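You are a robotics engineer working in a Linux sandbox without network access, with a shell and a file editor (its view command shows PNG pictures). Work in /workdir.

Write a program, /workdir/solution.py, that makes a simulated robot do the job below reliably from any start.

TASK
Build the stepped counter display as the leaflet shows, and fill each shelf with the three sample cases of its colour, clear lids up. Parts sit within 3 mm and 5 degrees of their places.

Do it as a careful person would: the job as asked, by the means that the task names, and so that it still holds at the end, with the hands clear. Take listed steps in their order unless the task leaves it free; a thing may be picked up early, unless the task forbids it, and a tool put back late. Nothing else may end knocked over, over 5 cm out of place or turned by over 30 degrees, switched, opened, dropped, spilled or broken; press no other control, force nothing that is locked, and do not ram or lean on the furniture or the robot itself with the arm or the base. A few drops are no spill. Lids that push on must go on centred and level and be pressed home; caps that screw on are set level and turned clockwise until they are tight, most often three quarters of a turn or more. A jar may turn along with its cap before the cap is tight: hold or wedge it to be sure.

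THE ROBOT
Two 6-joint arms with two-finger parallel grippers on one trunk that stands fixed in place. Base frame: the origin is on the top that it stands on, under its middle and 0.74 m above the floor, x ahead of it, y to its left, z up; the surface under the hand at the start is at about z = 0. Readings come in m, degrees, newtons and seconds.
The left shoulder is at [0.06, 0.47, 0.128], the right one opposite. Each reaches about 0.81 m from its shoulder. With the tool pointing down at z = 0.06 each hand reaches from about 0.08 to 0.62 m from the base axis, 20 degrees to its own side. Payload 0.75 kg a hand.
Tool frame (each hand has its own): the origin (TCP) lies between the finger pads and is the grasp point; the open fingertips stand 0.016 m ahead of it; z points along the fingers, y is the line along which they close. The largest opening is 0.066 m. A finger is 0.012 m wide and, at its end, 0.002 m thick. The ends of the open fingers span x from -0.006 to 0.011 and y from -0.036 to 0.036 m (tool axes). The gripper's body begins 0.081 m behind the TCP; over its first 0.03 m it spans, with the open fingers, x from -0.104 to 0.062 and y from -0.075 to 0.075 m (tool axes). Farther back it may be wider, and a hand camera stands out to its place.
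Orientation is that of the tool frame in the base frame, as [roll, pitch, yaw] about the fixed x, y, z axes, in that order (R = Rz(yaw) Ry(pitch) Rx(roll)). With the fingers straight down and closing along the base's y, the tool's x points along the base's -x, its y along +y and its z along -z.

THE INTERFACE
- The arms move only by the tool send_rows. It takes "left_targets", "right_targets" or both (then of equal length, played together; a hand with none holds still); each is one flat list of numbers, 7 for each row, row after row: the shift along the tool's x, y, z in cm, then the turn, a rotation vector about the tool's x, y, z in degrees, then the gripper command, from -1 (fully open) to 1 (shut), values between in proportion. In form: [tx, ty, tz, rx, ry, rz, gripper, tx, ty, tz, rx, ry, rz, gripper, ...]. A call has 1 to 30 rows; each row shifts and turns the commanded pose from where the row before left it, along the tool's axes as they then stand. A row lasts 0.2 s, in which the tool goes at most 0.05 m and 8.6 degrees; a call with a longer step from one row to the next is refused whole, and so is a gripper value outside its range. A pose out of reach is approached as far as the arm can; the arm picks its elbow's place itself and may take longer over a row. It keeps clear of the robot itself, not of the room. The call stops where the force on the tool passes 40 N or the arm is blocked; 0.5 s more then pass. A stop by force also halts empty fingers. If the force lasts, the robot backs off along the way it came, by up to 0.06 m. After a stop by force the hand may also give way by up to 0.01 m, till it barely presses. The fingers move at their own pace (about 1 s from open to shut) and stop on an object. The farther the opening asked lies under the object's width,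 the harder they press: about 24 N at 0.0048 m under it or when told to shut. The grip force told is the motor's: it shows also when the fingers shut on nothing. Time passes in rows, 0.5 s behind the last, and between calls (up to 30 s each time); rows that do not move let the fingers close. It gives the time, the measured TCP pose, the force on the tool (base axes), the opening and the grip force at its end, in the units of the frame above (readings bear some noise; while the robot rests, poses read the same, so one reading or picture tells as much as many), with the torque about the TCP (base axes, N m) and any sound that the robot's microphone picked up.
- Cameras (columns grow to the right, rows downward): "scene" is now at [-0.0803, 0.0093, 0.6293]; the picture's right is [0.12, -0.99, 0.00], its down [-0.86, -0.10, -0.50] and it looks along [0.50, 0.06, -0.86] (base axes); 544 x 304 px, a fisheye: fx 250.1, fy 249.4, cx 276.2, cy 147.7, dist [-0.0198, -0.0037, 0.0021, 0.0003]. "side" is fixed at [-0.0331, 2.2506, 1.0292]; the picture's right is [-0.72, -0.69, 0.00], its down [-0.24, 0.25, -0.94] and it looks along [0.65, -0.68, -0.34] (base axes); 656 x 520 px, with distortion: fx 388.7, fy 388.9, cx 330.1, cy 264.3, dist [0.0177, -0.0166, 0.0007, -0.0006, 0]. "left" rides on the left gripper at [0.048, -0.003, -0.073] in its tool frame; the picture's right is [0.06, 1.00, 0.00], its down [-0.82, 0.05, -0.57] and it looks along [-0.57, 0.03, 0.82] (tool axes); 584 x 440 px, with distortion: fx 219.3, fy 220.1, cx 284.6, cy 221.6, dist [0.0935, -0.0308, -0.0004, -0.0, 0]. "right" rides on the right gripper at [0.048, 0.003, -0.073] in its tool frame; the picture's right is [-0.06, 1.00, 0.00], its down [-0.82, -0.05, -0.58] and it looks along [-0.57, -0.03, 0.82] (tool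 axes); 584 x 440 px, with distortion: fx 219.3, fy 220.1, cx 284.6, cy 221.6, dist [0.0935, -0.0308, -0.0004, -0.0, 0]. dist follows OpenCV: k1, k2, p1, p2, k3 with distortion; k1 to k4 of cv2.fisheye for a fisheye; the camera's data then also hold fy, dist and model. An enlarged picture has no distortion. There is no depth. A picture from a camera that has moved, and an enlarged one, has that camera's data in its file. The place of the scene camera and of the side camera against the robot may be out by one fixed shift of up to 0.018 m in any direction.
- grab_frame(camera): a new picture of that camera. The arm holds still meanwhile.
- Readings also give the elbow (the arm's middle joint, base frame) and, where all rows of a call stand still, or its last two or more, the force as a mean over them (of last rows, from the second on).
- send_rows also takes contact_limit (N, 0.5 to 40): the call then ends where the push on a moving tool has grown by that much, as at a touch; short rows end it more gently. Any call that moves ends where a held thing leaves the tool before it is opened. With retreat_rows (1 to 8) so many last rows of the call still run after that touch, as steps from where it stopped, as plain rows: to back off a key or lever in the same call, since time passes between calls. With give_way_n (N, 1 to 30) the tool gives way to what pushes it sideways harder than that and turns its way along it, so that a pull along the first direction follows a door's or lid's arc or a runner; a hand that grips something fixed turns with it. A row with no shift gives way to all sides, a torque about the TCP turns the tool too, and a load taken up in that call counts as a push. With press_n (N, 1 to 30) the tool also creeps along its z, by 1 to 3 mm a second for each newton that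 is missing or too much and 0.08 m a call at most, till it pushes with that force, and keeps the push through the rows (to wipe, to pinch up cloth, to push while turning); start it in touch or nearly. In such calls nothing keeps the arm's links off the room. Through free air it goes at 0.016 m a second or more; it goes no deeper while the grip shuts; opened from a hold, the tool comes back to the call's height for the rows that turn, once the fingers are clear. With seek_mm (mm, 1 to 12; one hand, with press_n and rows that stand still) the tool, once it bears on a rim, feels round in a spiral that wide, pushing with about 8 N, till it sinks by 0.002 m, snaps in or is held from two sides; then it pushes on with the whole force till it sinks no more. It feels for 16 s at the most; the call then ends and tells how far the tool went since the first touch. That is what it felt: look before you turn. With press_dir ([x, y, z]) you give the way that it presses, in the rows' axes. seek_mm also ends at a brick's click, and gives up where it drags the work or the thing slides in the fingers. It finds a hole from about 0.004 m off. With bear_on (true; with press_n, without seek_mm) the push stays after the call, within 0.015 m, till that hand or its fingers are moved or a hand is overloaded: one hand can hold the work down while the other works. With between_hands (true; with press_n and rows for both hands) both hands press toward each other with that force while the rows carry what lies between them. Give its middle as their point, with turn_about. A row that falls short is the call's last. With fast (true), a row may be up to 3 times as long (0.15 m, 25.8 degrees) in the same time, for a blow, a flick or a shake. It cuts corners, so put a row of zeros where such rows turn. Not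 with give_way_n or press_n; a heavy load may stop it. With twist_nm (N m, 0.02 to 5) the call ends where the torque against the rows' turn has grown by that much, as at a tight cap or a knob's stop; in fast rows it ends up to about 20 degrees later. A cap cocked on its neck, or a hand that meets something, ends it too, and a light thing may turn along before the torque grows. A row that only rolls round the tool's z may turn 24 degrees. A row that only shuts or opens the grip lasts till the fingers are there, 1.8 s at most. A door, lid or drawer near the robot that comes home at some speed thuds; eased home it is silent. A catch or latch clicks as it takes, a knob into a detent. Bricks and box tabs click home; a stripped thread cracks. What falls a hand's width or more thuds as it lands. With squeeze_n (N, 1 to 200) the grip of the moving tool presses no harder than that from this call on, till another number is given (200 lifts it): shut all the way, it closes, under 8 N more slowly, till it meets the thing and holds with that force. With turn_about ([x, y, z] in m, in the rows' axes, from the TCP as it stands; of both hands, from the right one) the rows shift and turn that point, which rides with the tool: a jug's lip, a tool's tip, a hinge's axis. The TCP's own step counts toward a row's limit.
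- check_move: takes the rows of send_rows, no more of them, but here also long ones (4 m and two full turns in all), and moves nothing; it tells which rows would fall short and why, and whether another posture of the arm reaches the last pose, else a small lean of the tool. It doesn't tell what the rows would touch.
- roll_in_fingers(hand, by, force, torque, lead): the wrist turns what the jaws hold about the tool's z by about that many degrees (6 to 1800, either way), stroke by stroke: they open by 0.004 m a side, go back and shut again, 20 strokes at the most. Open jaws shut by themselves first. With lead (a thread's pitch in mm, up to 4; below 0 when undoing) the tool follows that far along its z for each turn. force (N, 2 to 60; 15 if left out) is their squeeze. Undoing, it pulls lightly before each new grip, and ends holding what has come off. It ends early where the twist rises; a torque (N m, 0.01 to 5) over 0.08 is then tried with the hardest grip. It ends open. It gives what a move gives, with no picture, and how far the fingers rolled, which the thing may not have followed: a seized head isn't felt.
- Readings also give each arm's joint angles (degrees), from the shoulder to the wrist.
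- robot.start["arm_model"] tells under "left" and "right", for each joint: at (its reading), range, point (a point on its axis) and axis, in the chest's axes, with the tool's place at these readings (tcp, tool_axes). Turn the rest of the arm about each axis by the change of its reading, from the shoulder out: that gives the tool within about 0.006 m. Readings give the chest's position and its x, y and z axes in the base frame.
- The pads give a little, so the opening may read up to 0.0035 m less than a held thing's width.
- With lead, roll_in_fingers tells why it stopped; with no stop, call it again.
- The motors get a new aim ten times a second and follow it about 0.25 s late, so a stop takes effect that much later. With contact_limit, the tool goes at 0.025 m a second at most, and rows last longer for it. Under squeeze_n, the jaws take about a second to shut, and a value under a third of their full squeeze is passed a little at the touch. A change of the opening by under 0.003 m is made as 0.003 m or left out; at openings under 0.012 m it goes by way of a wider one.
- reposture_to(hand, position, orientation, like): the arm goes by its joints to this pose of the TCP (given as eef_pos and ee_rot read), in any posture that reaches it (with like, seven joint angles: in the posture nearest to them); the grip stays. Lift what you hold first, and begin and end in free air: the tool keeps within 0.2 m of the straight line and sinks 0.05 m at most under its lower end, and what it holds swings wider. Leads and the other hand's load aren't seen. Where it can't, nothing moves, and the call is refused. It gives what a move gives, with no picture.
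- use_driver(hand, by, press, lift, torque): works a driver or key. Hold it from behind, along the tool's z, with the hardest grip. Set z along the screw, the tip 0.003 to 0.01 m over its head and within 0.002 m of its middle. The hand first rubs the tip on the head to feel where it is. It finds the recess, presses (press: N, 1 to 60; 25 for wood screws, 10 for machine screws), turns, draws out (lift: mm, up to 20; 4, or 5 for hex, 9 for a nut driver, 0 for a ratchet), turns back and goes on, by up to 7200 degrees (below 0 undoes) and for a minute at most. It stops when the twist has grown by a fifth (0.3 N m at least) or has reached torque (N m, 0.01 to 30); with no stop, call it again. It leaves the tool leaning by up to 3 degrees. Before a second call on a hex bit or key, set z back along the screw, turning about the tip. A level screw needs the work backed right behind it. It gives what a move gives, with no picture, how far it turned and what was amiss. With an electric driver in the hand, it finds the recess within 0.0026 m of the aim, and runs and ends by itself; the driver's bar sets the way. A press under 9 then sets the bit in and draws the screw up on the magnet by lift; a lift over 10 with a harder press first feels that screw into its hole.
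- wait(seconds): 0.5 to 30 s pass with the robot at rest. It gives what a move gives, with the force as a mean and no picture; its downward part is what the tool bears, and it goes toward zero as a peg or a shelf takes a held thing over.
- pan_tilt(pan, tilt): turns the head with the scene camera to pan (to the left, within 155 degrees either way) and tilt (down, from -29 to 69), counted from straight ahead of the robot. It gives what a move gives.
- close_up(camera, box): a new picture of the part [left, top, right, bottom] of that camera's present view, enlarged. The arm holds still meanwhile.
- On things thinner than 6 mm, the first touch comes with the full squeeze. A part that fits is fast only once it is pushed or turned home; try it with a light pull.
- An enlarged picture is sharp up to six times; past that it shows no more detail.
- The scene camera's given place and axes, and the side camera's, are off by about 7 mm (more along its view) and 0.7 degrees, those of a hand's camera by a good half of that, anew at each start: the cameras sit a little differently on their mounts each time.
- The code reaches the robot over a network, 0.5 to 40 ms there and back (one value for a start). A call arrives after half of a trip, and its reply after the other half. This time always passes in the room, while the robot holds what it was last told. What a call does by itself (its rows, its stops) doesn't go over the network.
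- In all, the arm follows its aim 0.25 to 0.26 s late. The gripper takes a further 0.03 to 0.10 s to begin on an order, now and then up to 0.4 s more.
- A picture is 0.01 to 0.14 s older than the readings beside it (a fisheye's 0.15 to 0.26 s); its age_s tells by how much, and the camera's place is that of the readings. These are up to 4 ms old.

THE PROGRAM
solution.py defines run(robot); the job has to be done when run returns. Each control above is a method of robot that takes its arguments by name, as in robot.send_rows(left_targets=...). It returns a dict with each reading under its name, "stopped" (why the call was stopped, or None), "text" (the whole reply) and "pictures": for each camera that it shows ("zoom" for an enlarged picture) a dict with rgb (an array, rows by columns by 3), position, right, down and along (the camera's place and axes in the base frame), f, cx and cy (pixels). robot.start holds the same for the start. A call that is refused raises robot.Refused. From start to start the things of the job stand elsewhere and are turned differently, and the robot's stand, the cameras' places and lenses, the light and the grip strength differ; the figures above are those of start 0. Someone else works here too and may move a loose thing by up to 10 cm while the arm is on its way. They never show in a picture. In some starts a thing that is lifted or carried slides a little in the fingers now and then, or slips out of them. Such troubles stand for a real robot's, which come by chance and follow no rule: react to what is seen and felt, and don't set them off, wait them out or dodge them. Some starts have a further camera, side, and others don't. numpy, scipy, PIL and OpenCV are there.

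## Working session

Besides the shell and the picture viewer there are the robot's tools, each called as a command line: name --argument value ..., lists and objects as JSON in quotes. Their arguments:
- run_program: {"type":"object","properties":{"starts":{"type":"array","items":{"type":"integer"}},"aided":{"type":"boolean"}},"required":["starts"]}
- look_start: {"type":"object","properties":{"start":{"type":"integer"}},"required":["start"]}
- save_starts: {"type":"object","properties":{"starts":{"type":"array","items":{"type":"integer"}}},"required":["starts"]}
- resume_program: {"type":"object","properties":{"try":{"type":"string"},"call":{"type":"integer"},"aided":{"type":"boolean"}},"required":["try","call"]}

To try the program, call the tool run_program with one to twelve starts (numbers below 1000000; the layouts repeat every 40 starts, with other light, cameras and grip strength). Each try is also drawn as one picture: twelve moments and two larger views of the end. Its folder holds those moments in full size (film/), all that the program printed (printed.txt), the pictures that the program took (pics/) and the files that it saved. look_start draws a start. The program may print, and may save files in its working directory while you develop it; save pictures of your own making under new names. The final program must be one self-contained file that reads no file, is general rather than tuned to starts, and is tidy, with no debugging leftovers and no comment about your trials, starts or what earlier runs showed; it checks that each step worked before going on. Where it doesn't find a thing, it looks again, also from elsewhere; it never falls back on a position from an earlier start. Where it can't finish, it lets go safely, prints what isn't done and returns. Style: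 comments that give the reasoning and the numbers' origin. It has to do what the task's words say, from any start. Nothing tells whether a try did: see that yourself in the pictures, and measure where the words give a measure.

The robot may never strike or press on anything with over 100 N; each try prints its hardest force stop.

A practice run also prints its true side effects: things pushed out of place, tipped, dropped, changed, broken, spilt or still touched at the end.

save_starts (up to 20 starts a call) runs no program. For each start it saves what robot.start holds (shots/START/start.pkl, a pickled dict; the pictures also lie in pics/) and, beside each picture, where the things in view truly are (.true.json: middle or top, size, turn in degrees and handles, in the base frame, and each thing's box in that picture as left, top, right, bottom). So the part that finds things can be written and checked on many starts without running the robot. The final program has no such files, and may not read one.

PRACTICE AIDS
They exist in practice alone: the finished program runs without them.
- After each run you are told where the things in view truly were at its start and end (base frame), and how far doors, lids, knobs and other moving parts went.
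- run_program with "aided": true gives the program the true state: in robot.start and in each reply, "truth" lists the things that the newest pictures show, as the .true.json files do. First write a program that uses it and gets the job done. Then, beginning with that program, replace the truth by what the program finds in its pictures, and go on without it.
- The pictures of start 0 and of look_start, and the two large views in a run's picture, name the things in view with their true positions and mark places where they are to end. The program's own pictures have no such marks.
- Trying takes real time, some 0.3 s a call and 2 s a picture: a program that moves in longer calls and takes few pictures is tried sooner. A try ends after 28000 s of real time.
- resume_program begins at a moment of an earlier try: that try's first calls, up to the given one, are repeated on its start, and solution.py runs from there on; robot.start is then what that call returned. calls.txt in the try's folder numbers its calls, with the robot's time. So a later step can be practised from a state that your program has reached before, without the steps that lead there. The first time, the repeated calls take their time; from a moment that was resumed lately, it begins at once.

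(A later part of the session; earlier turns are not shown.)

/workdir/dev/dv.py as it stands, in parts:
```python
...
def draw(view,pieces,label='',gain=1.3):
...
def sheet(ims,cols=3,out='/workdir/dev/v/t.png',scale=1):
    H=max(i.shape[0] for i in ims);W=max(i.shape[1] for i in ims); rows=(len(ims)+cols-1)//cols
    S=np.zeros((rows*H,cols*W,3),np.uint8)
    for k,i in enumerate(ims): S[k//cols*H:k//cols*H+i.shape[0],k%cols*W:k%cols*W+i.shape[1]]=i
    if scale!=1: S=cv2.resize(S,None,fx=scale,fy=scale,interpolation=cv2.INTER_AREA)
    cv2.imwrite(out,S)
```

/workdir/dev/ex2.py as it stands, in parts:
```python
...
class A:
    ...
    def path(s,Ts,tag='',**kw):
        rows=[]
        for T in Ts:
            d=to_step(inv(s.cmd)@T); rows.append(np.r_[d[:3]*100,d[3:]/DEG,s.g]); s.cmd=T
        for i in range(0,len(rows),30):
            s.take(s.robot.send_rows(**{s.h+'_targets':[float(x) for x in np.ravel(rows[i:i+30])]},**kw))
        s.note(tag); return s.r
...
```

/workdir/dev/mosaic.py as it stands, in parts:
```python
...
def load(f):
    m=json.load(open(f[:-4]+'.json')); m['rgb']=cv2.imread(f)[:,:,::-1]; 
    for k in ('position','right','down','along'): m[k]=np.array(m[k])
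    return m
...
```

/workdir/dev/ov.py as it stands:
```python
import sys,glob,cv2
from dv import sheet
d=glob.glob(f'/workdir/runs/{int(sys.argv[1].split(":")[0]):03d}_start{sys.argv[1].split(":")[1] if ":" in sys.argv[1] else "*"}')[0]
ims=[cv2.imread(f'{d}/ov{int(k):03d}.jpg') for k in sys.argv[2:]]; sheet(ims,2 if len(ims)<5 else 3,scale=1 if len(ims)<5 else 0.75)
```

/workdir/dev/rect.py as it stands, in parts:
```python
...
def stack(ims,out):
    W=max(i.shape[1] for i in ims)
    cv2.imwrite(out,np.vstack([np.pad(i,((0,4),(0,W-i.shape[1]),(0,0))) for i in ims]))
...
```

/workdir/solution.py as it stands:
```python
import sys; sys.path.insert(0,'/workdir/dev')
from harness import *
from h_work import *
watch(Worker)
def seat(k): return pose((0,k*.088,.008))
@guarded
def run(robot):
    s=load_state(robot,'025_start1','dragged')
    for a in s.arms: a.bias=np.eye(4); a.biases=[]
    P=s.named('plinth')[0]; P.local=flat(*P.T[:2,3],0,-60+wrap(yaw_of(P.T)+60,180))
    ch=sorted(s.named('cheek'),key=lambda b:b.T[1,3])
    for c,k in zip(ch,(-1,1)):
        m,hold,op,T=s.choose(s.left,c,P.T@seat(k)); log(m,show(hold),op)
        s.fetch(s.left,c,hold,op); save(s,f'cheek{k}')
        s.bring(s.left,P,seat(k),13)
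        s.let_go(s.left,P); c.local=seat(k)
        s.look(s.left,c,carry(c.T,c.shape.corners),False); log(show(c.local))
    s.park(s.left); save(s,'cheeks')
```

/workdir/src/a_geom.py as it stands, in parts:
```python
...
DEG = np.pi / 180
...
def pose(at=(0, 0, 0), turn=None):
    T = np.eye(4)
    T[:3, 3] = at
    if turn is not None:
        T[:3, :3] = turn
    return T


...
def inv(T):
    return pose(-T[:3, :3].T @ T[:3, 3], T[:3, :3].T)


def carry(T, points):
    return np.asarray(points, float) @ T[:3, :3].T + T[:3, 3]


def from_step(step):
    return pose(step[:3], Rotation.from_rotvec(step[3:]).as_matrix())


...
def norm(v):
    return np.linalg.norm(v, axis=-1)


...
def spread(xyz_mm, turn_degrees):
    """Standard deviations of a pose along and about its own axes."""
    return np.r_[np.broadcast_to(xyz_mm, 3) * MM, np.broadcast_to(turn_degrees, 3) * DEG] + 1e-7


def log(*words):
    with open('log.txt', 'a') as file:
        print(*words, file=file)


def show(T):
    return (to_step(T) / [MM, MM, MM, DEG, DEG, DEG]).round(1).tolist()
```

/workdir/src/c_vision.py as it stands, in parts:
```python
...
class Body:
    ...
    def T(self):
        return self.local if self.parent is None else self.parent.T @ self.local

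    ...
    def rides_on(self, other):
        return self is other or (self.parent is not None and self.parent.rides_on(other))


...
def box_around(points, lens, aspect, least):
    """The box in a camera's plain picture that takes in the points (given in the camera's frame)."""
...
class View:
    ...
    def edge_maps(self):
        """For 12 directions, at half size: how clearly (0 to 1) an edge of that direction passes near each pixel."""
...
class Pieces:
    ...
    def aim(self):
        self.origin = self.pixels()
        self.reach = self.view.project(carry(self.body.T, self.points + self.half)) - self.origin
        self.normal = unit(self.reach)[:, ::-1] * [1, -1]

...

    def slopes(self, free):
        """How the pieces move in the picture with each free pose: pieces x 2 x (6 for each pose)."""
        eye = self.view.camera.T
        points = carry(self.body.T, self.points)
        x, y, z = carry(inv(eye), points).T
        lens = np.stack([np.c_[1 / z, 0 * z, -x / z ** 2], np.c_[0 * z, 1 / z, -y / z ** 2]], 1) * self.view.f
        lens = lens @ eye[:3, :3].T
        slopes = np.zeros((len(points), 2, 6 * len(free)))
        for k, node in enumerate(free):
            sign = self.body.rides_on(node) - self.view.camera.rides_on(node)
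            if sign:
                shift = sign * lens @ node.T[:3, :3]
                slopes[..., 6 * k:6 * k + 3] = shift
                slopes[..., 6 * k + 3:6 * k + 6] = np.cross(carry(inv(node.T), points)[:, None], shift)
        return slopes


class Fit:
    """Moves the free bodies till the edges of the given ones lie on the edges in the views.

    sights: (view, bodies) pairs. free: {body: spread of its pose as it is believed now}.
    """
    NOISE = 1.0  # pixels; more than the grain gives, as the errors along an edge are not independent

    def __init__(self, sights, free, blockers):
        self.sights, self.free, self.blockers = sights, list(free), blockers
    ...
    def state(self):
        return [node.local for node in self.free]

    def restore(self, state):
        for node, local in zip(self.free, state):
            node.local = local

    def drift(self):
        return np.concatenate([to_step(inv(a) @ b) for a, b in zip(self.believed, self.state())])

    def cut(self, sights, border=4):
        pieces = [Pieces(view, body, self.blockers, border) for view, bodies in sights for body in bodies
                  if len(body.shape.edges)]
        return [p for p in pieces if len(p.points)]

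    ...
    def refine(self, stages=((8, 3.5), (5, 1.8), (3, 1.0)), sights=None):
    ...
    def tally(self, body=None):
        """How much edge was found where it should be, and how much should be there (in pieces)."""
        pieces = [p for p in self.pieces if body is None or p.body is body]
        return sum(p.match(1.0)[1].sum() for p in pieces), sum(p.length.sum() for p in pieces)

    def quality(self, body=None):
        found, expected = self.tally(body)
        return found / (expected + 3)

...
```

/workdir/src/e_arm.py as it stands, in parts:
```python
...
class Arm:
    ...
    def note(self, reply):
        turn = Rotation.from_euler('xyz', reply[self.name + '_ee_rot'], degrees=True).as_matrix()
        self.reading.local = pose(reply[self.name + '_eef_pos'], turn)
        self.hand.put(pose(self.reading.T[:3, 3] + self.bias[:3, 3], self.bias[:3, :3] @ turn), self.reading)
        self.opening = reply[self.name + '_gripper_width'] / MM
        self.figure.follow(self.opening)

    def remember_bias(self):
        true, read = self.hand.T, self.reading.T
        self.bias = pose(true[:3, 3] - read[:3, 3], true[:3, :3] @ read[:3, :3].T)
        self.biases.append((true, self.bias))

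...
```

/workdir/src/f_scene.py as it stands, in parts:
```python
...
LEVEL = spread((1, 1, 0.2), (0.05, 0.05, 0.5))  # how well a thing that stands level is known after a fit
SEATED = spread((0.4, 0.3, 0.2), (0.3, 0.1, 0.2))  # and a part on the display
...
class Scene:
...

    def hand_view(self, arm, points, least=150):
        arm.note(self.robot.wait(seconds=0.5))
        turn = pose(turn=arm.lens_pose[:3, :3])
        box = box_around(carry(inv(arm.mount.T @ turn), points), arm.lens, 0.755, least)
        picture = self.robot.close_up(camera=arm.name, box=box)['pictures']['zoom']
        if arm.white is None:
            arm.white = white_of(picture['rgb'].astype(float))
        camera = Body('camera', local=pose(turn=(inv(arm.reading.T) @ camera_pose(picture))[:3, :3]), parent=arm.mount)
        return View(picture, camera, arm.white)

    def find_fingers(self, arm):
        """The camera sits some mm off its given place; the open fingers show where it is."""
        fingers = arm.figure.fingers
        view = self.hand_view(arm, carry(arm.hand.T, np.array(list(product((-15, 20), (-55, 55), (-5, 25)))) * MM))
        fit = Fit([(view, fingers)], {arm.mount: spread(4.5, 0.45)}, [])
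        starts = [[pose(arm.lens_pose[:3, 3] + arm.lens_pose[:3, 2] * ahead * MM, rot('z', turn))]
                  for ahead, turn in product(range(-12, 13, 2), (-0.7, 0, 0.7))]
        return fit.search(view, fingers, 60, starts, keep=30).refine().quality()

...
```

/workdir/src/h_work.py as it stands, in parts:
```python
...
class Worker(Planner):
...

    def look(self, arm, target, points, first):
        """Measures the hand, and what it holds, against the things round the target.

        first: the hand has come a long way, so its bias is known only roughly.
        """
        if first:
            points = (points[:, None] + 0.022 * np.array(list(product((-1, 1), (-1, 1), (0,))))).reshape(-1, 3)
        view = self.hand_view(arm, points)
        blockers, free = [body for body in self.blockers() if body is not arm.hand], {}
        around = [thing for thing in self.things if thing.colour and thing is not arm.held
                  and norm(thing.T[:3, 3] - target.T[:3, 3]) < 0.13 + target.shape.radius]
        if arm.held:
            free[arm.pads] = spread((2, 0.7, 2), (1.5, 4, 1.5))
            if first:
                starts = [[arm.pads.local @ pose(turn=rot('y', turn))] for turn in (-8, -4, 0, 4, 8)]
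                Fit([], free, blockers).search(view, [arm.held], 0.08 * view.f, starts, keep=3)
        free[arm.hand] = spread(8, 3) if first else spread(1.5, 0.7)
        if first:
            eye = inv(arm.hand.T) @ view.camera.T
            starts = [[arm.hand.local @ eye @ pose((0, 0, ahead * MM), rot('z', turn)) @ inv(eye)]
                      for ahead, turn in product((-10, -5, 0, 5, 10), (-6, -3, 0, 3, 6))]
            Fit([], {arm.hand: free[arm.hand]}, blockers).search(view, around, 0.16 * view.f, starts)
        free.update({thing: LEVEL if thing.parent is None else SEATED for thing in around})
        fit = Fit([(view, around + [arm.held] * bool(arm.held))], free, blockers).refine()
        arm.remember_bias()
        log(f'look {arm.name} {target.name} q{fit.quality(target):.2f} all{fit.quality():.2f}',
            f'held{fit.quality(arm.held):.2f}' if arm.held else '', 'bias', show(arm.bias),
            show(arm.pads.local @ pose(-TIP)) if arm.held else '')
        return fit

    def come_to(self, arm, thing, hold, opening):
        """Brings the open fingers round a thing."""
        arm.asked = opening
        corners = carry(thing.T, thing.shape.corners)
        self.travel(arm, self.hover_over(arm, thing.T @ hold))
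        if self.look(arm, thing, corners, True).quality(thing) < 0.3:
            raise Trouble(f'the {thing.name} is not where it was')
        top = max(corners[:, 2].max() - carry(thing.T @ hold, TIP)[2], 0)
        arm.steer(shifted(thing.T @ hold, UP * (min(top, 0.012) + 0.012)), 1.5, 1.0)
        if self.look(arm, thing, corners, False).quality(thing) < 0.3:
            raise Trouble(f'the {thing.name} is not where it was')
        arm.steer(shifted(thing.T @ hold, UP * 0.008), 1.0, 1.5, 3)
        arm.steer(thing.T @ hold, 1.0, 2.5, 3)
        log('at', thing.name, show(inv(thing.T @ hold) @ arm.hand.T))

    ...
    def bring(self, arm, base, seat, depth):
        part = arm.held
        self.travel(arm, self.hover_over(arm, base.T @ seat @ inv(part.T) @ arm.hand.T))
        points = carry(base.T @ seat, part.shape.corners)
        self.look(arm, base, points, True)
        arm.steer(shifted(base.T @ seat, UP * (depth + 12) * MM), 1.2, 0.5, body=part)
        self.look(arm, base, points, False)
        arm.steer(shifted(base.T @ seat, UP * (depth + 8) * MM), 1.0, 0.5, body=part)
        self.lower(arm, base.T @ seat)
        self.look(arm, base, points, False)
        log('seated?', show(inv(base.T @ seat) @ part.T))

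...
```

```bash
cd /workdir && ls runs | tail -1; cat runs/026*/log.txt
```

```text
026_start1
0.97 [-35.5, 0.0, 64.0, 0.0, 180.0, 0.0] 26
look left cheek q0.45 all0.54  bias [3.2, 6.0, -1.4, -0.1, -0.6, 3.5] 
   ov 1 call 49
  steer [-2.5, 5.2, -24.7, 0.3, -0.8, -4.2]
  steer [-1.6, 2.5, -19.0, 0.7, -1.3, -0.7]
  steer [0.0, 0.7, -5.0, 0.2, -0.3, -0.4]
  steer [-0.1, 0.5, -1.4, 0.2, -0.3, -0.4]
look left cheek q0.35 all0.50  bias [3.8, 7.0, -1.1, -0.8, -0.4, 3.4] 
   ov 2 call 54
  steer [0.7, -0.4, -16.5, 0.9, 0.0, -1.1]
  steer [-0.3, -1.0, -5.8, 1.0, -0.1, -1.1]
  steer [0.4, -0.7, -0.4, 1.0, -0.0, -1.1]
  steer [0.4, -0.7, -8.4, 1.0, -0.0, -1.1]
  steer [0.5, -0.3, -3.0, 1.0, -0.1, -1.0]
  steer [0.3, -0.2, 0.0, 1.0, -0.1, -1.0]
at cheek [0.3, -0.2, 0.0, 1.0, -0.1, -1.0]
opening 5.0
lifted 4.8 [484.8, 195.7, 38.5, -1.3, 0.0, -0.4]
STATE cheek-1 call 60
look left plinth q0.71 all0.65 held0.59 bias [6.8, 10.3, 3.0, -2.8, 2.8, 3.0] [0.5, 0.0, 1.2, -0.4, 0.2, 0.1]
   ov 3 call 63
  steer [-0.3, -0.7, 10.8, -3.3, -0.6, -0.7]
  steer [-0.5, 0.0, 4.4, -0.8, -0.2, -0.3]
  steer [-0.6, 1.1, -0.9, -0.0, 0.3, 0.1]
  steer [-1.9, 0.8, -3.0, 0.1, 0.7, 0.2]
  steer [0.4, 0.6, -3.1, 0.1, 0.3, 0.2]
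  steer [0.0, 0.2, -3.2, 0.1, 0.4, 0.2]
  steer [-1.6, -0.6, -3.0, 0.1, 0.7, 0.2]
  steer [-0.4, -1.0, -1.7, 0.1, 0.4, -0.1]
look left plinth q0.79 all0.68 held0.61 bias [6.8, 9.9, 1.2, -2.3, 2.7, 2.9] [0.6, -0.0, 1.0, -0.3, 0.2, -0.1]
   ov 4 call 73
  steer [-0.3, -1.1, 0.6, 0.3, 0.8, -0.1]
  steer [0.6, -0.0, -4.2, 0.1, 0.5, -0.1]
  steer [-0.3, -0.7, -1.9, -0.1, 0.2, -0.0]
  steer [-0.8, 0.4, -1.8, -0.1, 0.3, -0.0]
  steer [-1.0, 0.5, 0.5, -0.1, 0.3, 0.1]
  steer [-0.9, 0.6, 1.0, -0.1, 0.3, 0.1]
  steer [1.2, 0.8, 3.2, -0.1, -0.1, 0.1]
  steer [1.7, 0.8, 2.4, -0.1, -0.2, 0.1]
  lower [0.3, 0.6, 19.5, -0.1, 0.0, -0.0] 0
  lower [-0.4, 0.3, 15.3, -0.1, 0.1, -0.0] 0
  lower [0.9, 0.1, 14.5, -0.1, -0.3, -0.0] 2.9
  lower [-0.3, 0.7, 9.5, -0.1, -0.2, 0.1] 1.6
  lower [-0.2, 0.5, 8.4, -0.1, -0.3, -0.0] 3.4
  lower [0.1, 0.4, 5.9, -0.1, -0.4, -0.0] 3.4
  lower [0.1, 0.3, 4.8, -0.1, -0.5, 0.0] 3.9
  lower [0.3, 0.3, 4.7, -0.1, -0.5, 0.0] 5.5
  lower [0.6, 0.6, 3.8, -0.1, -0.7, 0.1] 6.4
  lower [1.5, 0.3, 3.1, -0.1, -1.0, 0.1] 7.3
look left plinth q0.62 all0.60 held0.58 bias [6.7, 9.8, 1.2, -2.2, 3.0, 3.0] [-0.1, -0.1, 1.8, -0.4, 0.0, 0.1]
   ov 5 call 92
seated? [2.3, -0.1, 2.4, -0.3, -0.9, 0.2]
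look left cheek q0.57 all0.59  bias [6.4, 9.6, -0.3, -2.0, 2.6, 2.9] 
   ov 6 call 97
[-0.0, -88.0, 8.1, -0.3, 0.0, 0.0]
0.97 [-35.5, 0.0, 64.0, 0.0, 180.0, 0.0] 26
look left cheek q0.50 all0.62  bias [2.5, 7.8, -0.2, -1.4, -0.6, 3.5] 
   ov 7 call 100
  steer [0.4, 1.2, -27.4, 1.3, -0.1, -0.9]
  steer [0.6, 0.6, -7.2, 0.3, -0.0, -0.3]
  steer [0.4, -0.5, -1.2, 0.3, -0.0, -0.2]
look left cheek q0.43 all0.56  bias [3.4, 8.0, 0.9, -1.2, 0.2, 3.6] 
   ov 8 call 104
  steer [0.9, 0.1, -18.0, 0.2, 0.8, -0.4]
  steer [0.7, 0.1, -5.3, 0.2, 0.7, -0.4]
  steer [0.0, -0.2, -1.3, 0.2, 0.7, -0.3]
  steer [0.0, -0.2, -9.3, 0.2, 0.7, -0.3]
  steer [0.1, -0.4, -1.6, 0.2, 0.8, -0.3]
at cheek [0.1, -0.4, -1.6, 0.2, 0.8, -0.3]
opening 4.8
lifted 4.8 [485.4, 244.9, 37.6, -0.3, 0.1, -0.0]
STATE cheek1 call 109
look left plinth q0.81 all0.70 held0.62 bias [6.7, 9.2, 1.3, -2.1, 2.2, 2.6] [2.6, -0.1, 0.4, -0.1, -1.6, -0.3]
   ov 9 call 112
  steer [0.7, -0.0, 10.9, 0.9, -2.3, -0.0]
  steer [0.8, -0.7, 10.8, 0.4, -1.3, 0.0]
  steer [-0.2, -0.3, 3.2, -0.1, -0.4, 0.0]
  steer [-0.1, -0.5, 1.4, -0.2, -0.1, -0.0]
look left plinth q0.72 all0.65 held0.60 bias [6.8, 9.4, 1.3, -2.0, 2.2, 2.7] [2.4, -0.2, 0.6, -0.1, -1.9, -0.2]
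   ov 10 call 117
  steer [0.2, -0.3, 5.2, -0.2, -0.2, -0.0]
  steer [2.0, 0.5, 3.4, -0.1, -0.6, -0.0]
  steer [0.5, 1.2, 0.3, -0.0, -0.1, -0.1]
  steer [-0.6, 0.6, -1.8, -0.1, 0.2, -0.1]
  steer [-0.6, 0.2, -2.0, -0.1, 0.2, -0.1]
  steer [-1.4, 0.1, -1.5, -0.2, 0.4, -0.1]
  steer [0.3, 0.1, 1.0, -0.2, 0.3, -0.1]
  lower [0.3, 0.1, 22.0, -0.2, 0.3, -0.1] 0
  lower [1.0, 0.2, 19.0, -0.1, 0.2, -0.2] 0.8
  lower [-0.1, -0.4, 11.8, -0.2, 0.5, -0.1] 0
  lower [1.7, 0.1, 9.2, -0.0, 0.1, 0.0] 1.0
  lower [0.6, -0.7, 0.9, -0.1, 0.3, -0.1] 0
  lower [0.6, -0.6, 1.0, -0.0, 0.1, -0.1] 1.8
  lower [0.5, -0.7, 1.1, -0.0, 0.1, -0.1] 3.6
  lower [0.6, -0.7, 1.1, -0.0, -0.0, -0.1] 5.3
  lower [0.7, -0.6, 1.4, 0.1, -0.3, -0.2] 7.4
look left plinth q0.72 all0.69 held0.65 bias [6.9, 9.3, 0.8, -2.2, 2.3, 2.7] [2.3, -0.0, 0.8, -0.6, -1.9, -0.4]
   ov 11 call 133
seated? [1.2, 0.1, 0.9, 0.4, -0.6, 0.1]
look left cheek q0.64 all0.70  bias [6.7, 9.2, 0.4, -2.2, 2.1, 2.6] 
   ov 12 call 138
[0.4, 88.2, 8.1, -0.0, -0.0, 0.0]
STATE cheeks call 139
```

```bash
cd /workdir/dev && python3 ov.py 26 2 4 5 12
```

```text
(no output)
```

View /workdir/dev/v/t.png

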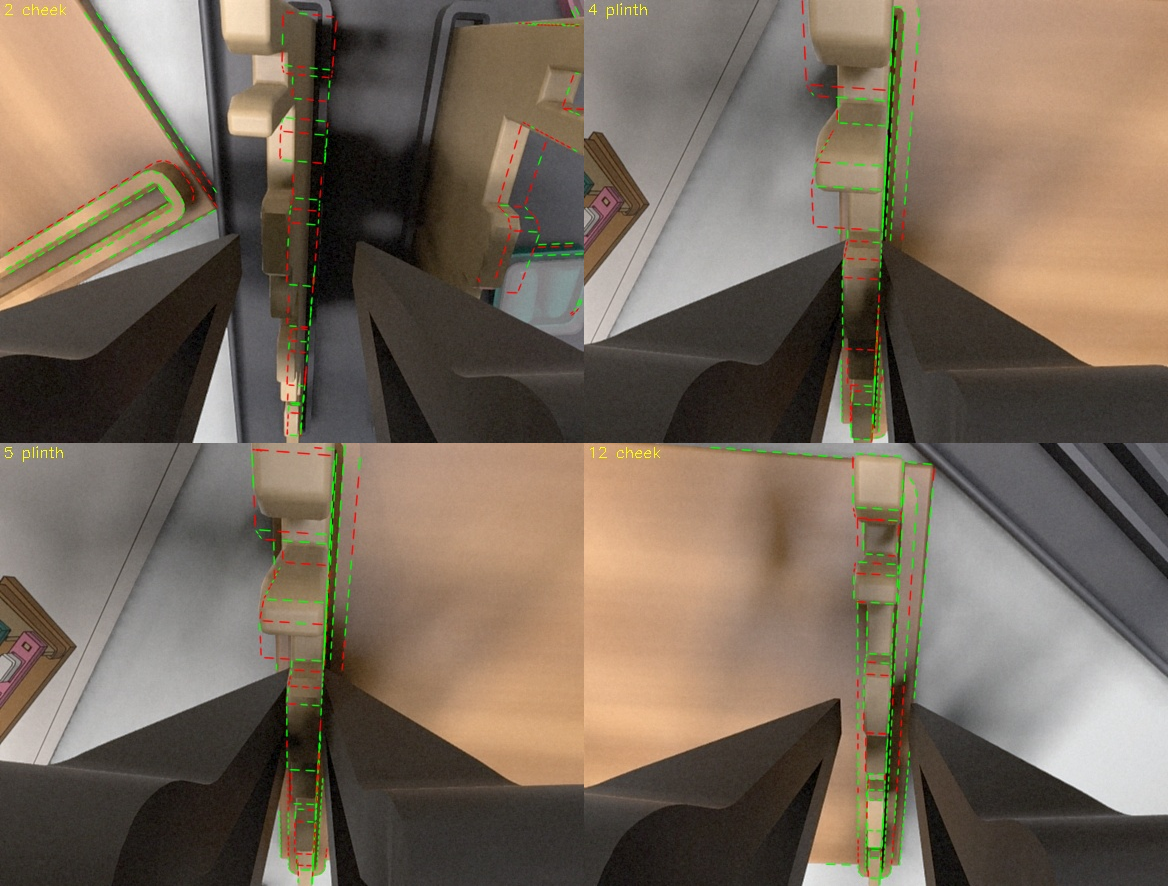

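```bash
cd /workdir/dev && python3 ov.py 26 1 7 3 9
```

```text
(no output)
```

View /workdir/dev/v/t.png

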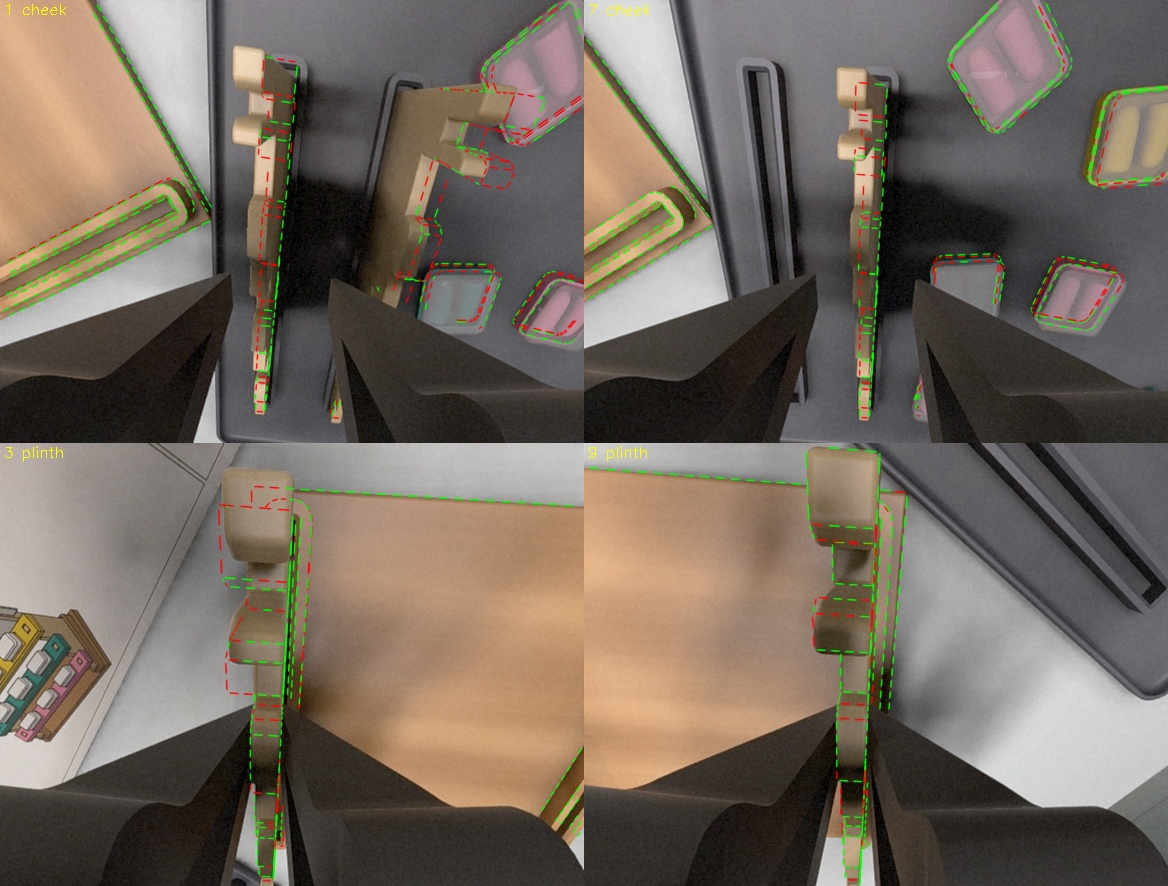

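```bash
cd /workdir && python3 - <<'E'
p='/workdir/src/c_vision.py'; t=open(p).read()
a=t.index("    def slopes(self, free):"); b=t.index("class Fit:")
t=t[:a]+'''    def motions(self, free):
        """The pieces in the camera's frame, and how they move there with each free pose: pieces x 3 x (6 a pose)."""
        eye = self.view.camera.T
        points = carry(self.body.T, self.points)
        motions = np.zeros((len(points), 3, 6 * len(free)))
        for k, node in enumerate(free):
            sign = self.body.rides_on(node) - self.view.camera.rides_on(node)
            if sign:
                shift = sign * eye[:3, :3].T @ node.T[:3, :3]
                motions[..., 6 * k:6 * k + 3] = shift
                motions[..., 6 * k + 3:6 * k + 6] = np.cross(carry(inv(node.T), points)[:, None], shift)
        return carry(inv(eye), points), motions

    def slopes(self, free):
        """How the pieces move in the picture with each free pose."""
        points, motions = self.motions(free)
        x, y, z = points.T
        return np.stack([np.c_[1 / z, 0 * z, -x / z ** 2], np.c_[0 * z, 1 / z, -y / z ** 2]], 1) * self.view.f @ motions


'''+t[b:]
t+='''
    def hunt(self, view, bodies, keep=6):
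        """For a first guess as rough as its spread: scores many random poses on the edge maps, lets the
        best climb by ever smaller random steps, refines the few highest and keeps the one with the most edge."""
        pieces = self.cut([(view, bodies)], border=-10)
        if not pieces:
            return self
        for p in pieces:
            p.aim()
        some = slice(None, None, sum(len(p.points) for p in pieces) // 400 + 1)
        points, motions, slopes, normals, reach = (np.concatenate(column)[some].astype(np.float32) for column in zip(
            *[(*p.motions(self.free), p.slopes(self.free), p.normal, p.reach) for p in pieces]))
        kinds = np.round(np.arctan2(normals[:, 1], normals[:, 0]) / DEG / 15).astype(int) % 12
        lengths = norm(reach).clip(0, 8) / 8 * some.step

        def score(steps, maps):
            x, y, z = np.moveaxis(points[..., None] + motions @ steps.T.astype(np.float32), 1, 0)
            scale = np.float32(view.f / 2) / np.maximum(z, 0.01)
            u, v = ((a * scale + np.float32(centre / 2 + 1.5)).astype(np.int32).clip(0, size - 1)
                    for a, centre, size in zip((x, y), view.centre, maps.shape[:0:-1]))
            return 3 * lengths @ maps[kinds[:, None], v, u] - 0.3 * steps ** 2 @ self.weight

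        random, count = np.random.default_rng(0), len(self.weight)
        stiffness = np.einsum('nij,nik->jk', slopes, slopes) / len(slopes)
        steps = np.zeros((1, count))
        # Pixels that a step moves the edges by, blur of the maps, tries from each pose, poses kept.
        for stride, blur, tries, kept in ((1e3, 2.5, 16000, 200), (5, 2, 40, 150), (3, 1, 40, 100), (2, 0.1, 40, 60), (1, 0.1, 40, 60)):
            maps = np.array([np.pad(cv2.GaussianBlur(m, (0, 0), blur) * (1 + blur / 2), 1) for m in view.edge_maps()])
            moves = random.multivariate_normal(np.zeros(count), np.linalg.inv(np.diag(self.weight) + stiffness / stride ** 2), tries)
            tried = steps[:, None] + np.r_[moves[1:], np.zeros((1, count))]
            scores = np.concatenate([score(part, maps) for part in np.array_split(tried.reshape(-1, count), 40)]).reshape(-1, tries)
            if len(steps) > 1:
                tried, scores = tried[np.arange(len(steps)), scores.argmax(1)], scores.max(1)
            steps = tried.reshape(-1, count)[np.argsort(-scores.ravel())[:kept]]
        start, chosen, results = self.state(), [], []
        for step in steps:
            if len(chosen) < keep and all((step - other) @ stiffness @ (step - other) > 9 for other in chosen):
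                chosen.append(step)
                self.restore([local @ from_step(s) for local, s in zip(start, step.reshape(-1, 6))])
                found, expected = self.refine(((6, 2.5), (4, 1.3)), [(view, bodies)]).tally()
                results.append((found - 0.2 * expected - 0.5 * self.weight @ self.drift() ** 2, self.state()))
        self.results = [round(r[0], 1) for r in results]
        self.restore(max(results, key=lambda result: result[0])[1])
        return self
'''
open(p,'w').write(t)
p='/workdir/src/h_work.py'; t=open(p).read()
a=t.index("    def look("); b=t.index("    def come_to(")
t=t[:a]+'''    def look(self, arm, target, first, details=()):
        """Measures the hand, and what it holds, against the things round the target.

        first: the hand has come a long way, so its bias is known only roughly. details: sets of points to enlarge.
        """
        arm.note(self.robot.wait(seconds=0.5))
        views = [self.hand_view(arm, points) for points in [None, *details]]
        blockers = [body for body in self.blockers() if body is not arm.hand]
        around = [thing for thing in self.things if thing.colour and thing is not arm.held
                  and norm(thing.T[:3, 3] - target.T[:3, 3]) < 0.13 + target.shape.radius]
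        free = {}
        if arm.held:
            free[arm.pads] = spread((4, 0.5, 4), (1, 5, 1)) if first else spread((1.5, 0.3, 1.5), (0.7, 2, 0.7))
            log('   held', Fit([], free, blockers).hunt(views[0], [arm.held]).results)
        free[arm.hand] = spread(7, 2.5) if first else spread(1.5, 0.7)
        if first:
            log('   hand', Fit([], {arm.hand: free[arm.hand]}, blockers).hunt(views[0], around).results)
        free.update({thing: LEVEL if thing.parent is None else SEATED for thing in around})
        fit = Fit([(view, around + [arm.held] * bool(arm.held)) for view in views], free, blockers).refine()
        arm.remember_bias()
        log(f'look {arm.name} {target.name} q{fit.quality(target):.2f} all{fit.quality():.2f}',
            f'held{fit.quality(arm.held):.2f}' if arm.held else '', 'bias', show(arm.bias),
            show(arm.pads.local @ pose(-TIP)) if arm.held else '')
        return fit

'''+t[b:]
t=t.replace("self.look(arm, thing, corners, True)","self.look(arm, thing, True)").replace("self.look(arm, thing, corners, False)","self.look(arm, thing, False)")
t=t.replace("self.look(arm, base, points, True)","self.look(arm, base, True)").replace("self.look(arm, base, points, False)","self.look(arm, base, False)")
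open(p,'w').write(t)
p='/workdir/src/f_scene.py'; t=open(p).read()
t=t.replace("""    def hand_view(self, arm, points, least=150):
        arm.note(self.robot.wait(seconds=0.5))
        turn = pose(turn=arm.lens_pose[:3, :3])
        box = box_around(carry(inv(arm.mount.T @ turn), points), arm.lens, 0.755, least)
""","""    def hand_view(self, arm, points=None, least=130):
        \"\"\"The hand camera's view of the points, or all of its view.\"\"\"
        box = [0, 0, *arm.lens['rgb'].shape[1::-1]]
        if points is not None:
            eye = arm.mount.T @ pose(turn=arm.lens_pose[:3, :3])
            box = box_around(carry(inv(eye), points), arm.lens, box[3] / box[2], least)
""")
t=t.replace("""        fingers = arm.figure.fingers
""","""        fingers = arm.figure.fingers
        arm.note(self.robot.wait(seconds=0.5))
""")
open(p,'w').write(t)
E
cat > dev/harness.py <<'E'
# development wrapper: counts calls, saves state, looks (for offline replay) and overlays
import sys,pickle,os,traceback; sys.path.insert(0,'/workdir/src'); sys.path.insert(0,'/workdir/dev')
import c_vision
from dv import *
class Proxy:
    def __init__(s,robot,n=0): s.__dict__.update(robot=robot,n=n,start=robot.start,Refused=robot.Refused,last=robot.start,tape=None)
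    def __getattr__(s,name):
        if name.startswith('__'): raise AttributeError(name)
        def f(**k):
            s.n+=1; s.last=r=getattr(s.robot,name)(**k)
            if s.tape is not None: s.tape.append(pack(r))
            return r
        return f
    def __reduce__(s): return (int,())
def pack(r):
    r={k:v for k,v in r.items() if k!='text'}
    if r.get('pictures'): r['pictures']={c:{**m,'rgb':cv2.imencode('.png',m['rgb'])[1]} for c,m in r['pictures'].items()}
    return r
def dumps(s,*extra):
    views,s.views=s.views,[]
    for o in (s,*s.arms):
        if o.lens is not None: o.lens={**o.lens,'rgb':np.zeros(o.lens['rgb'].shape[:2]+(0,))}
    b=pickle.dumps((s,*extra)); s.views=views; return b
def save(s,tag):
    open(f'state_{tag}.pkl','wb').write(dumps(s,s.robot.n)); log('STATE',tag,'call',s.robot.n)
def rdir(run):
    run=str(run); n,_,st=run.partition(':'); return glob.glob(f'/workdir/runs/{int(n):03d}_start{st or "*"}')[0]
def load_state(robot,run,tag):
    s,n=pickle.load(open(f'{rdir(run)}/state_{tag}.pkl','rb')); s.robot=Proxy(robot,n)
    for a in s.arms: a.robot=s.robot
    return s
class Tape:
    def __init__(s,t): s.t=list(t)
    def __getattr__(s,name):
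        def f(**k):
            r=dict(s.t.pop(0))
            if r.get('pictures'): r['pictures']={c:{**m,'rgb':cv2.imdecode(m['rgb'],1)} for c,m in r['pictures'].items()}
            return r
        return f
def load_look(run,k):
    b,tape=pickle.load(open(f'{rdir(run)}/look{k:03d}.pkl','rb')); s,a,kw=pickle.loads(b); s.robot=Tape(tape); return s,a,kw
K=[0]
def picture(fit,label=''):
    ims=[draw(v,fit.pieces,label,1.4) for v,_ in fit.sights]
    H=max(i.shape[0] for i in ims); return np.hstack([np.pad(i,((0,H-i.shape[0]),(0,0),(0,0))) for i in ims])
def watch(cls):
    look=cls.look
    def wrapped(self,*a,**k):
        K[0]+=1; b=dumps(self,a,k); self.robot.tape=[]; log('   ov',K[0],'after call',self.robot.n)
        try: fit=look(self,*a,**k)
        finally: pickle.dump((b,self.robot.tape),open(f'look{K[0]:03d}.pkl','wb')); self.robot.tape=None
        cv2.imwrite(f'ov{K[0]:03d}.jpg',picture(fit,f'{K[0]} {a[1].name}')); return fit
    cls.look=wrapped
def guarded(f):
    def run(robot):
        try: f(robot)
        except Exception: print(traceback.format_exc()[-900:])
    return run
E
cat > dev/ov.py <<'E'
# python3 ov.py RUN[:start] n n ... [r]   (r: replay the looks with the present code)
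from harness import *
import time,a_geom
ks=[int(k) for k in sys.argv[2:] if k!='r']; ims=[]
for k in ks:
    if 'r' in sys.argv:
        import h_work; h_work.log=print
        s,a,kw=load_look(sys.argv[1],k); t=time.time(); im=picture(s.look(*a,**kw),f'{k} {a[1].name}'); print('  %.1fs'%(time.time()-t))
    else: im=cv2.imread(f'{rdir(sys.argv[1])}/ov{k:03d}.jpg')
    ims+=[im[:,i:i+584] for i in range(0,im.shape[1],584)]
sheet(ims,2 if len(ims)<5 else 3,scale=1 if len(ims)<5 else 0.8)
E
sed -i "s/s=load_state(robot,'025_start1','dragged')/s=load_state(robot,25,'dragged')/; s/s.look(s.left,c,carry(c.T,c.shape.corners),False)/s.look(s.left,c,False)/" solution.py
```

```text
(no output)
```

resume_program --try "runs/025_start1" --call 46

```text
start 1: the program ran to its end; ended at 158 s after 93 calls; force stops 0; side effects: none; picture: runs/027_start1/film.png
truly, at the start (base frame, m): display plinth middle [0.498, -0.008, 0.011], turned 84.0 degrees; stepped cheek middle [0.48, 0.187, 0.055], turned 90.0 degrees; stepped cheek middle [0.48, 0.235, 0.055], turned 90.0 degrees; display shelf middle [0.508, -0.296, 0.009], turned 80.0 degrees; sample case middle [0.48, 0.345, 0.013], turned 83.0 degrees; sample case middle [0.555, 0.285, 0.013], turned 83.0 degrees; sample case middle [0.384, 0.284, 0.013], turned -45.0 degrees; display shelf middle [0.435, -0.283, 0.009], turned 80.0 degrees; sample case middle [0.563, 0.419, 0.013], turned -130.0 degrees; sample case middle [0.31, 0.346, 0.009], turned 131.0 degrees; sample case middle [0.48, 0.285, 0.013], turned 98.0 degrees; display shelf middle [0.581, -0.31, 0.009], turned 80.0 degrees; sample case middle [0.405, 0.345, 0.013], turned 98.0 degrees; sample case middle [0.423, 0.418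, 0.013], turned -31.0 degrees; sample case middle [0.555, 0.345, 0.013], turned 88.0 degrees; header sign middle [0.374, -0.272, 0.042], turned 80.0 degrees
truly, at the end (base frame, m): display plinth middle [0.416, 0.02, 0.011], turned 31.0 degrees; stepped cheek middle [0.34, -0.025, 0.06], turned 31.0 degrees; stepped cheek middle [0.491, 0.065, 0.06], turned 31.0 degrees; display shelf middle [0.508, -0.296, 0.009], turned 80.0 degrees; sample case middle [0.48, 0.345, 0.013], turned 83.0 degrees; sample case middle [0.555, 0.285, 0.013], turned 83.0 degrees; sample case middle [0.384, 0.284, 0.013], turned -45.0 degrees; display shelf middle [0.435, -0.283, 0.009], turned 80.0 degrees; sample case middle [0.563, 0.419, 0.013], turned -130.0 degrees; sample case middle [0.31, 0.346, 0.009], turned 131.0 degrees; sample case middle [0.48, 0.285, 0.013], turned 98.0 degrees; display shelf middle [0.581, -0.31, 0.009], turned 80.0 degrees; sample case middle [0.405, 0.345, 0.013], turned 98.0 degrees; sample case middle [0.423, 0.418, 0.013], turned -31.0 degrees; sample case middle [0.555, 0.345, 0.013], turned 88.0 degrees; header sign middle [0.374, -0.272, 0.042], turned 80.0 degrees
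```

```bash
cd /workdir && ls runs | tail -1; grep -v steer runs/027*/log.txt; cd dev; python3 ov.py 27 1 2 3 4 7 9
```

```text
027_start1
0.97 [-35.5, 0.0, 64.0, 0.0, 180.0, 0.0] 26
   ov 1 after call 47
   hand [np.float64(142.1), np.float64(112.7), np.float64(139.7)]
look left cheek q0.76 all0.68  bias [4.5, 10.9, 0.4, -2.4, 0.9, 3.1] 
   ov 2 after call 53
look left cheek q0.80 all0.73  bias [4.4, 10.9, 0.3, -2.4, 0.8, 3.2] 
at cheek [0.1, -0.7, -0.7, 0.3, -0.1, 0.2]
opening 4.8
lifted 4.8 [484.3, 196.3, 38.5, -0.2, 0.1, 0.2]
STATE cheek-1 call 62
   ov 3 after call 63
   held [np.float64(47.3), np.float64(29.1)]
   hand [np.float64(80.7), np.float64(62.6)]
look left plinth q0.80 all0.78 held0.72 bias [6.3, 9.3, 1.2, -2.0, 2.2, 2.7] [0.0, -0.1, 0.3, -0.2, -0.2, -0.1]
   ov 4 after call 69
   held [np.float64(42.3)]
look left plinth q0.77 all0.74 held0.67 bias [6.3, 9.5, 1.1, -2.0, 2.2, 2.8] [-0.0, -0.2, 0.2, -0.1, -0.4, -0.2]
  lower [0.2, -0.2, 21.0, -0.1, 0.1, -0.1] 0
  lower [1.6, -0.2, 20.2, -0.1, -0.2, -0.1] 2.9
  lower [-0.0, 0.2, 14.6, -0.1, 0.0, -0.1] 1.1
  lower [0.4, 0.7, 11.9, -0.1, -0.2, -0.1] 2.0
  lower [-0.1, 0.5, 7.5, -0.2, -0.2, -0.1] 1.2
  lower [-0.1, 0.6, 6.4, -0.2, -0.2, -0.2] 2.3
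  lower [0.0, 0.3, 4.7, -0.2, -0.3, -0.2] 2.5
  lower [0.3, 0.6, 2.2, -0.2, -0.3, -0.2] 1.7
  lower [0.1, 0.4, 0.8, -0.2, -0.3, -0.2] 2.0
  lower [0.2, 0.5, 0.6, -0.2, -0.3, -0.2] 3.5
  lower [0.7, 0.4, 0.8, -0.2, -0.6, -0.1] 5.4
  lower [1.0, 0.4, 0.8, -0.2, -0.7, -0.1] 7.1
   ov 5 after call 88
   held [np.float64(40.7), np.float64(26.5)]
look left plinth q0.74 all0.72 held0.65 bias [6.1, 9.5, 1.4, -2.1, 2.2, 2.9] [-0.1, -0.1, 0.3, -0.2, 0.2, -0.0]
seated? [0.8, 0.0, 0.6, -0.1, -0.3, -0.1]
   ov 6 after call 93
look left cheek q0.71 all0.73  bias [6.0, 9.5, 0.7, -2.0, 2.1, 2.8] 
[0.3, -87.9, 8.0, -0.0, 0.0, -0.1]
0.97 [-35.5, 0.0, 64.0, 0.0, 180.0, 0.0] 26
   ov 7 after call 96
   hand [np.float64(138.6), np.float64(139.5), np.float64(128.6), np.float64(122.8), np.float64(135.7)]
look left cheek q0.82 all0.72  bias [4.4, 11.2, -0.2, -2.7, 0.9, 3.2] 
   ov 8 after call 100
look left cheek q0.79 all0.74  bias [4.4, 11.3, 0.1, -2.7, 1.0, 3.3] 
at cheek [0.5, -0.0, 0.2, 0.6, -0.3, -0.5]
opening 4.8
lifted 4.8 [484.6, 246.2, 38.4, -0.5, -0.0, 0.5]
STATE cheek1 call 108
   ov 9 after call 109
   held [np.float64(40.4), np.float64(28.6), np.float64(37.2)]
   hand [np.float64(54.6), np.float64(54.9)]
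look left plinth q0.84 all0.75 held0.63 bias [5.9, 10.3, 0.0, -2.7, 1.5, 2.6] [0.3, 0.2, -0.5, -0.8, 0.4, 0.4]
   ov 10 after call 119
   held [np.float64(32.5), np.float64(30.3), np.float64(31.1)]
look left plinth q0.81 all0.71 held0.59 bias [5.8, 10.1, -0.1, -2.7, 1.5, 2.6] [0.8, 0.5, -1.4, -1.4, 1.0, 0.9]
  lower [0.6, 0.5, 21.5, 0.0, -0.3, 0.3] 0
  lower [-0.6, 0.2, 16.8, 0.0, -0.2, 0.2] 0
  lower [-0.1, 0.4, 14.7, 0.0, -0.3, 0.2] 1.6
  lower [-0.1, 0.2, 14.6, 0.3, -0.6, 0.2] 5.2
  lower [2.0, 0.9, 14.8, 0.5, -1.1, 0.1] 9.1
   ov 11 after call 131
   held [np.float64(30.8)]
look left plinth q0.78 all0.69 held0.59 bias [5.8, 10.0, 0.2, -2.6, 1.5, 2.7] [0.4, 0.4, -0.9, -1.2, 0.7, 0.7]
seated? [1.2, 2.2, 12.2, 0.4, -1.1, 0.4]
   ov 12 after call 136
look left cheek q0.64 all0.71  bias [6.0, 10.2, 0.4, -2.7, 1.5, 2.6] 
[-0.1, 88.0, 8.0, -0.2, -0.0, -0.1]
STATE cheeks call 139
```

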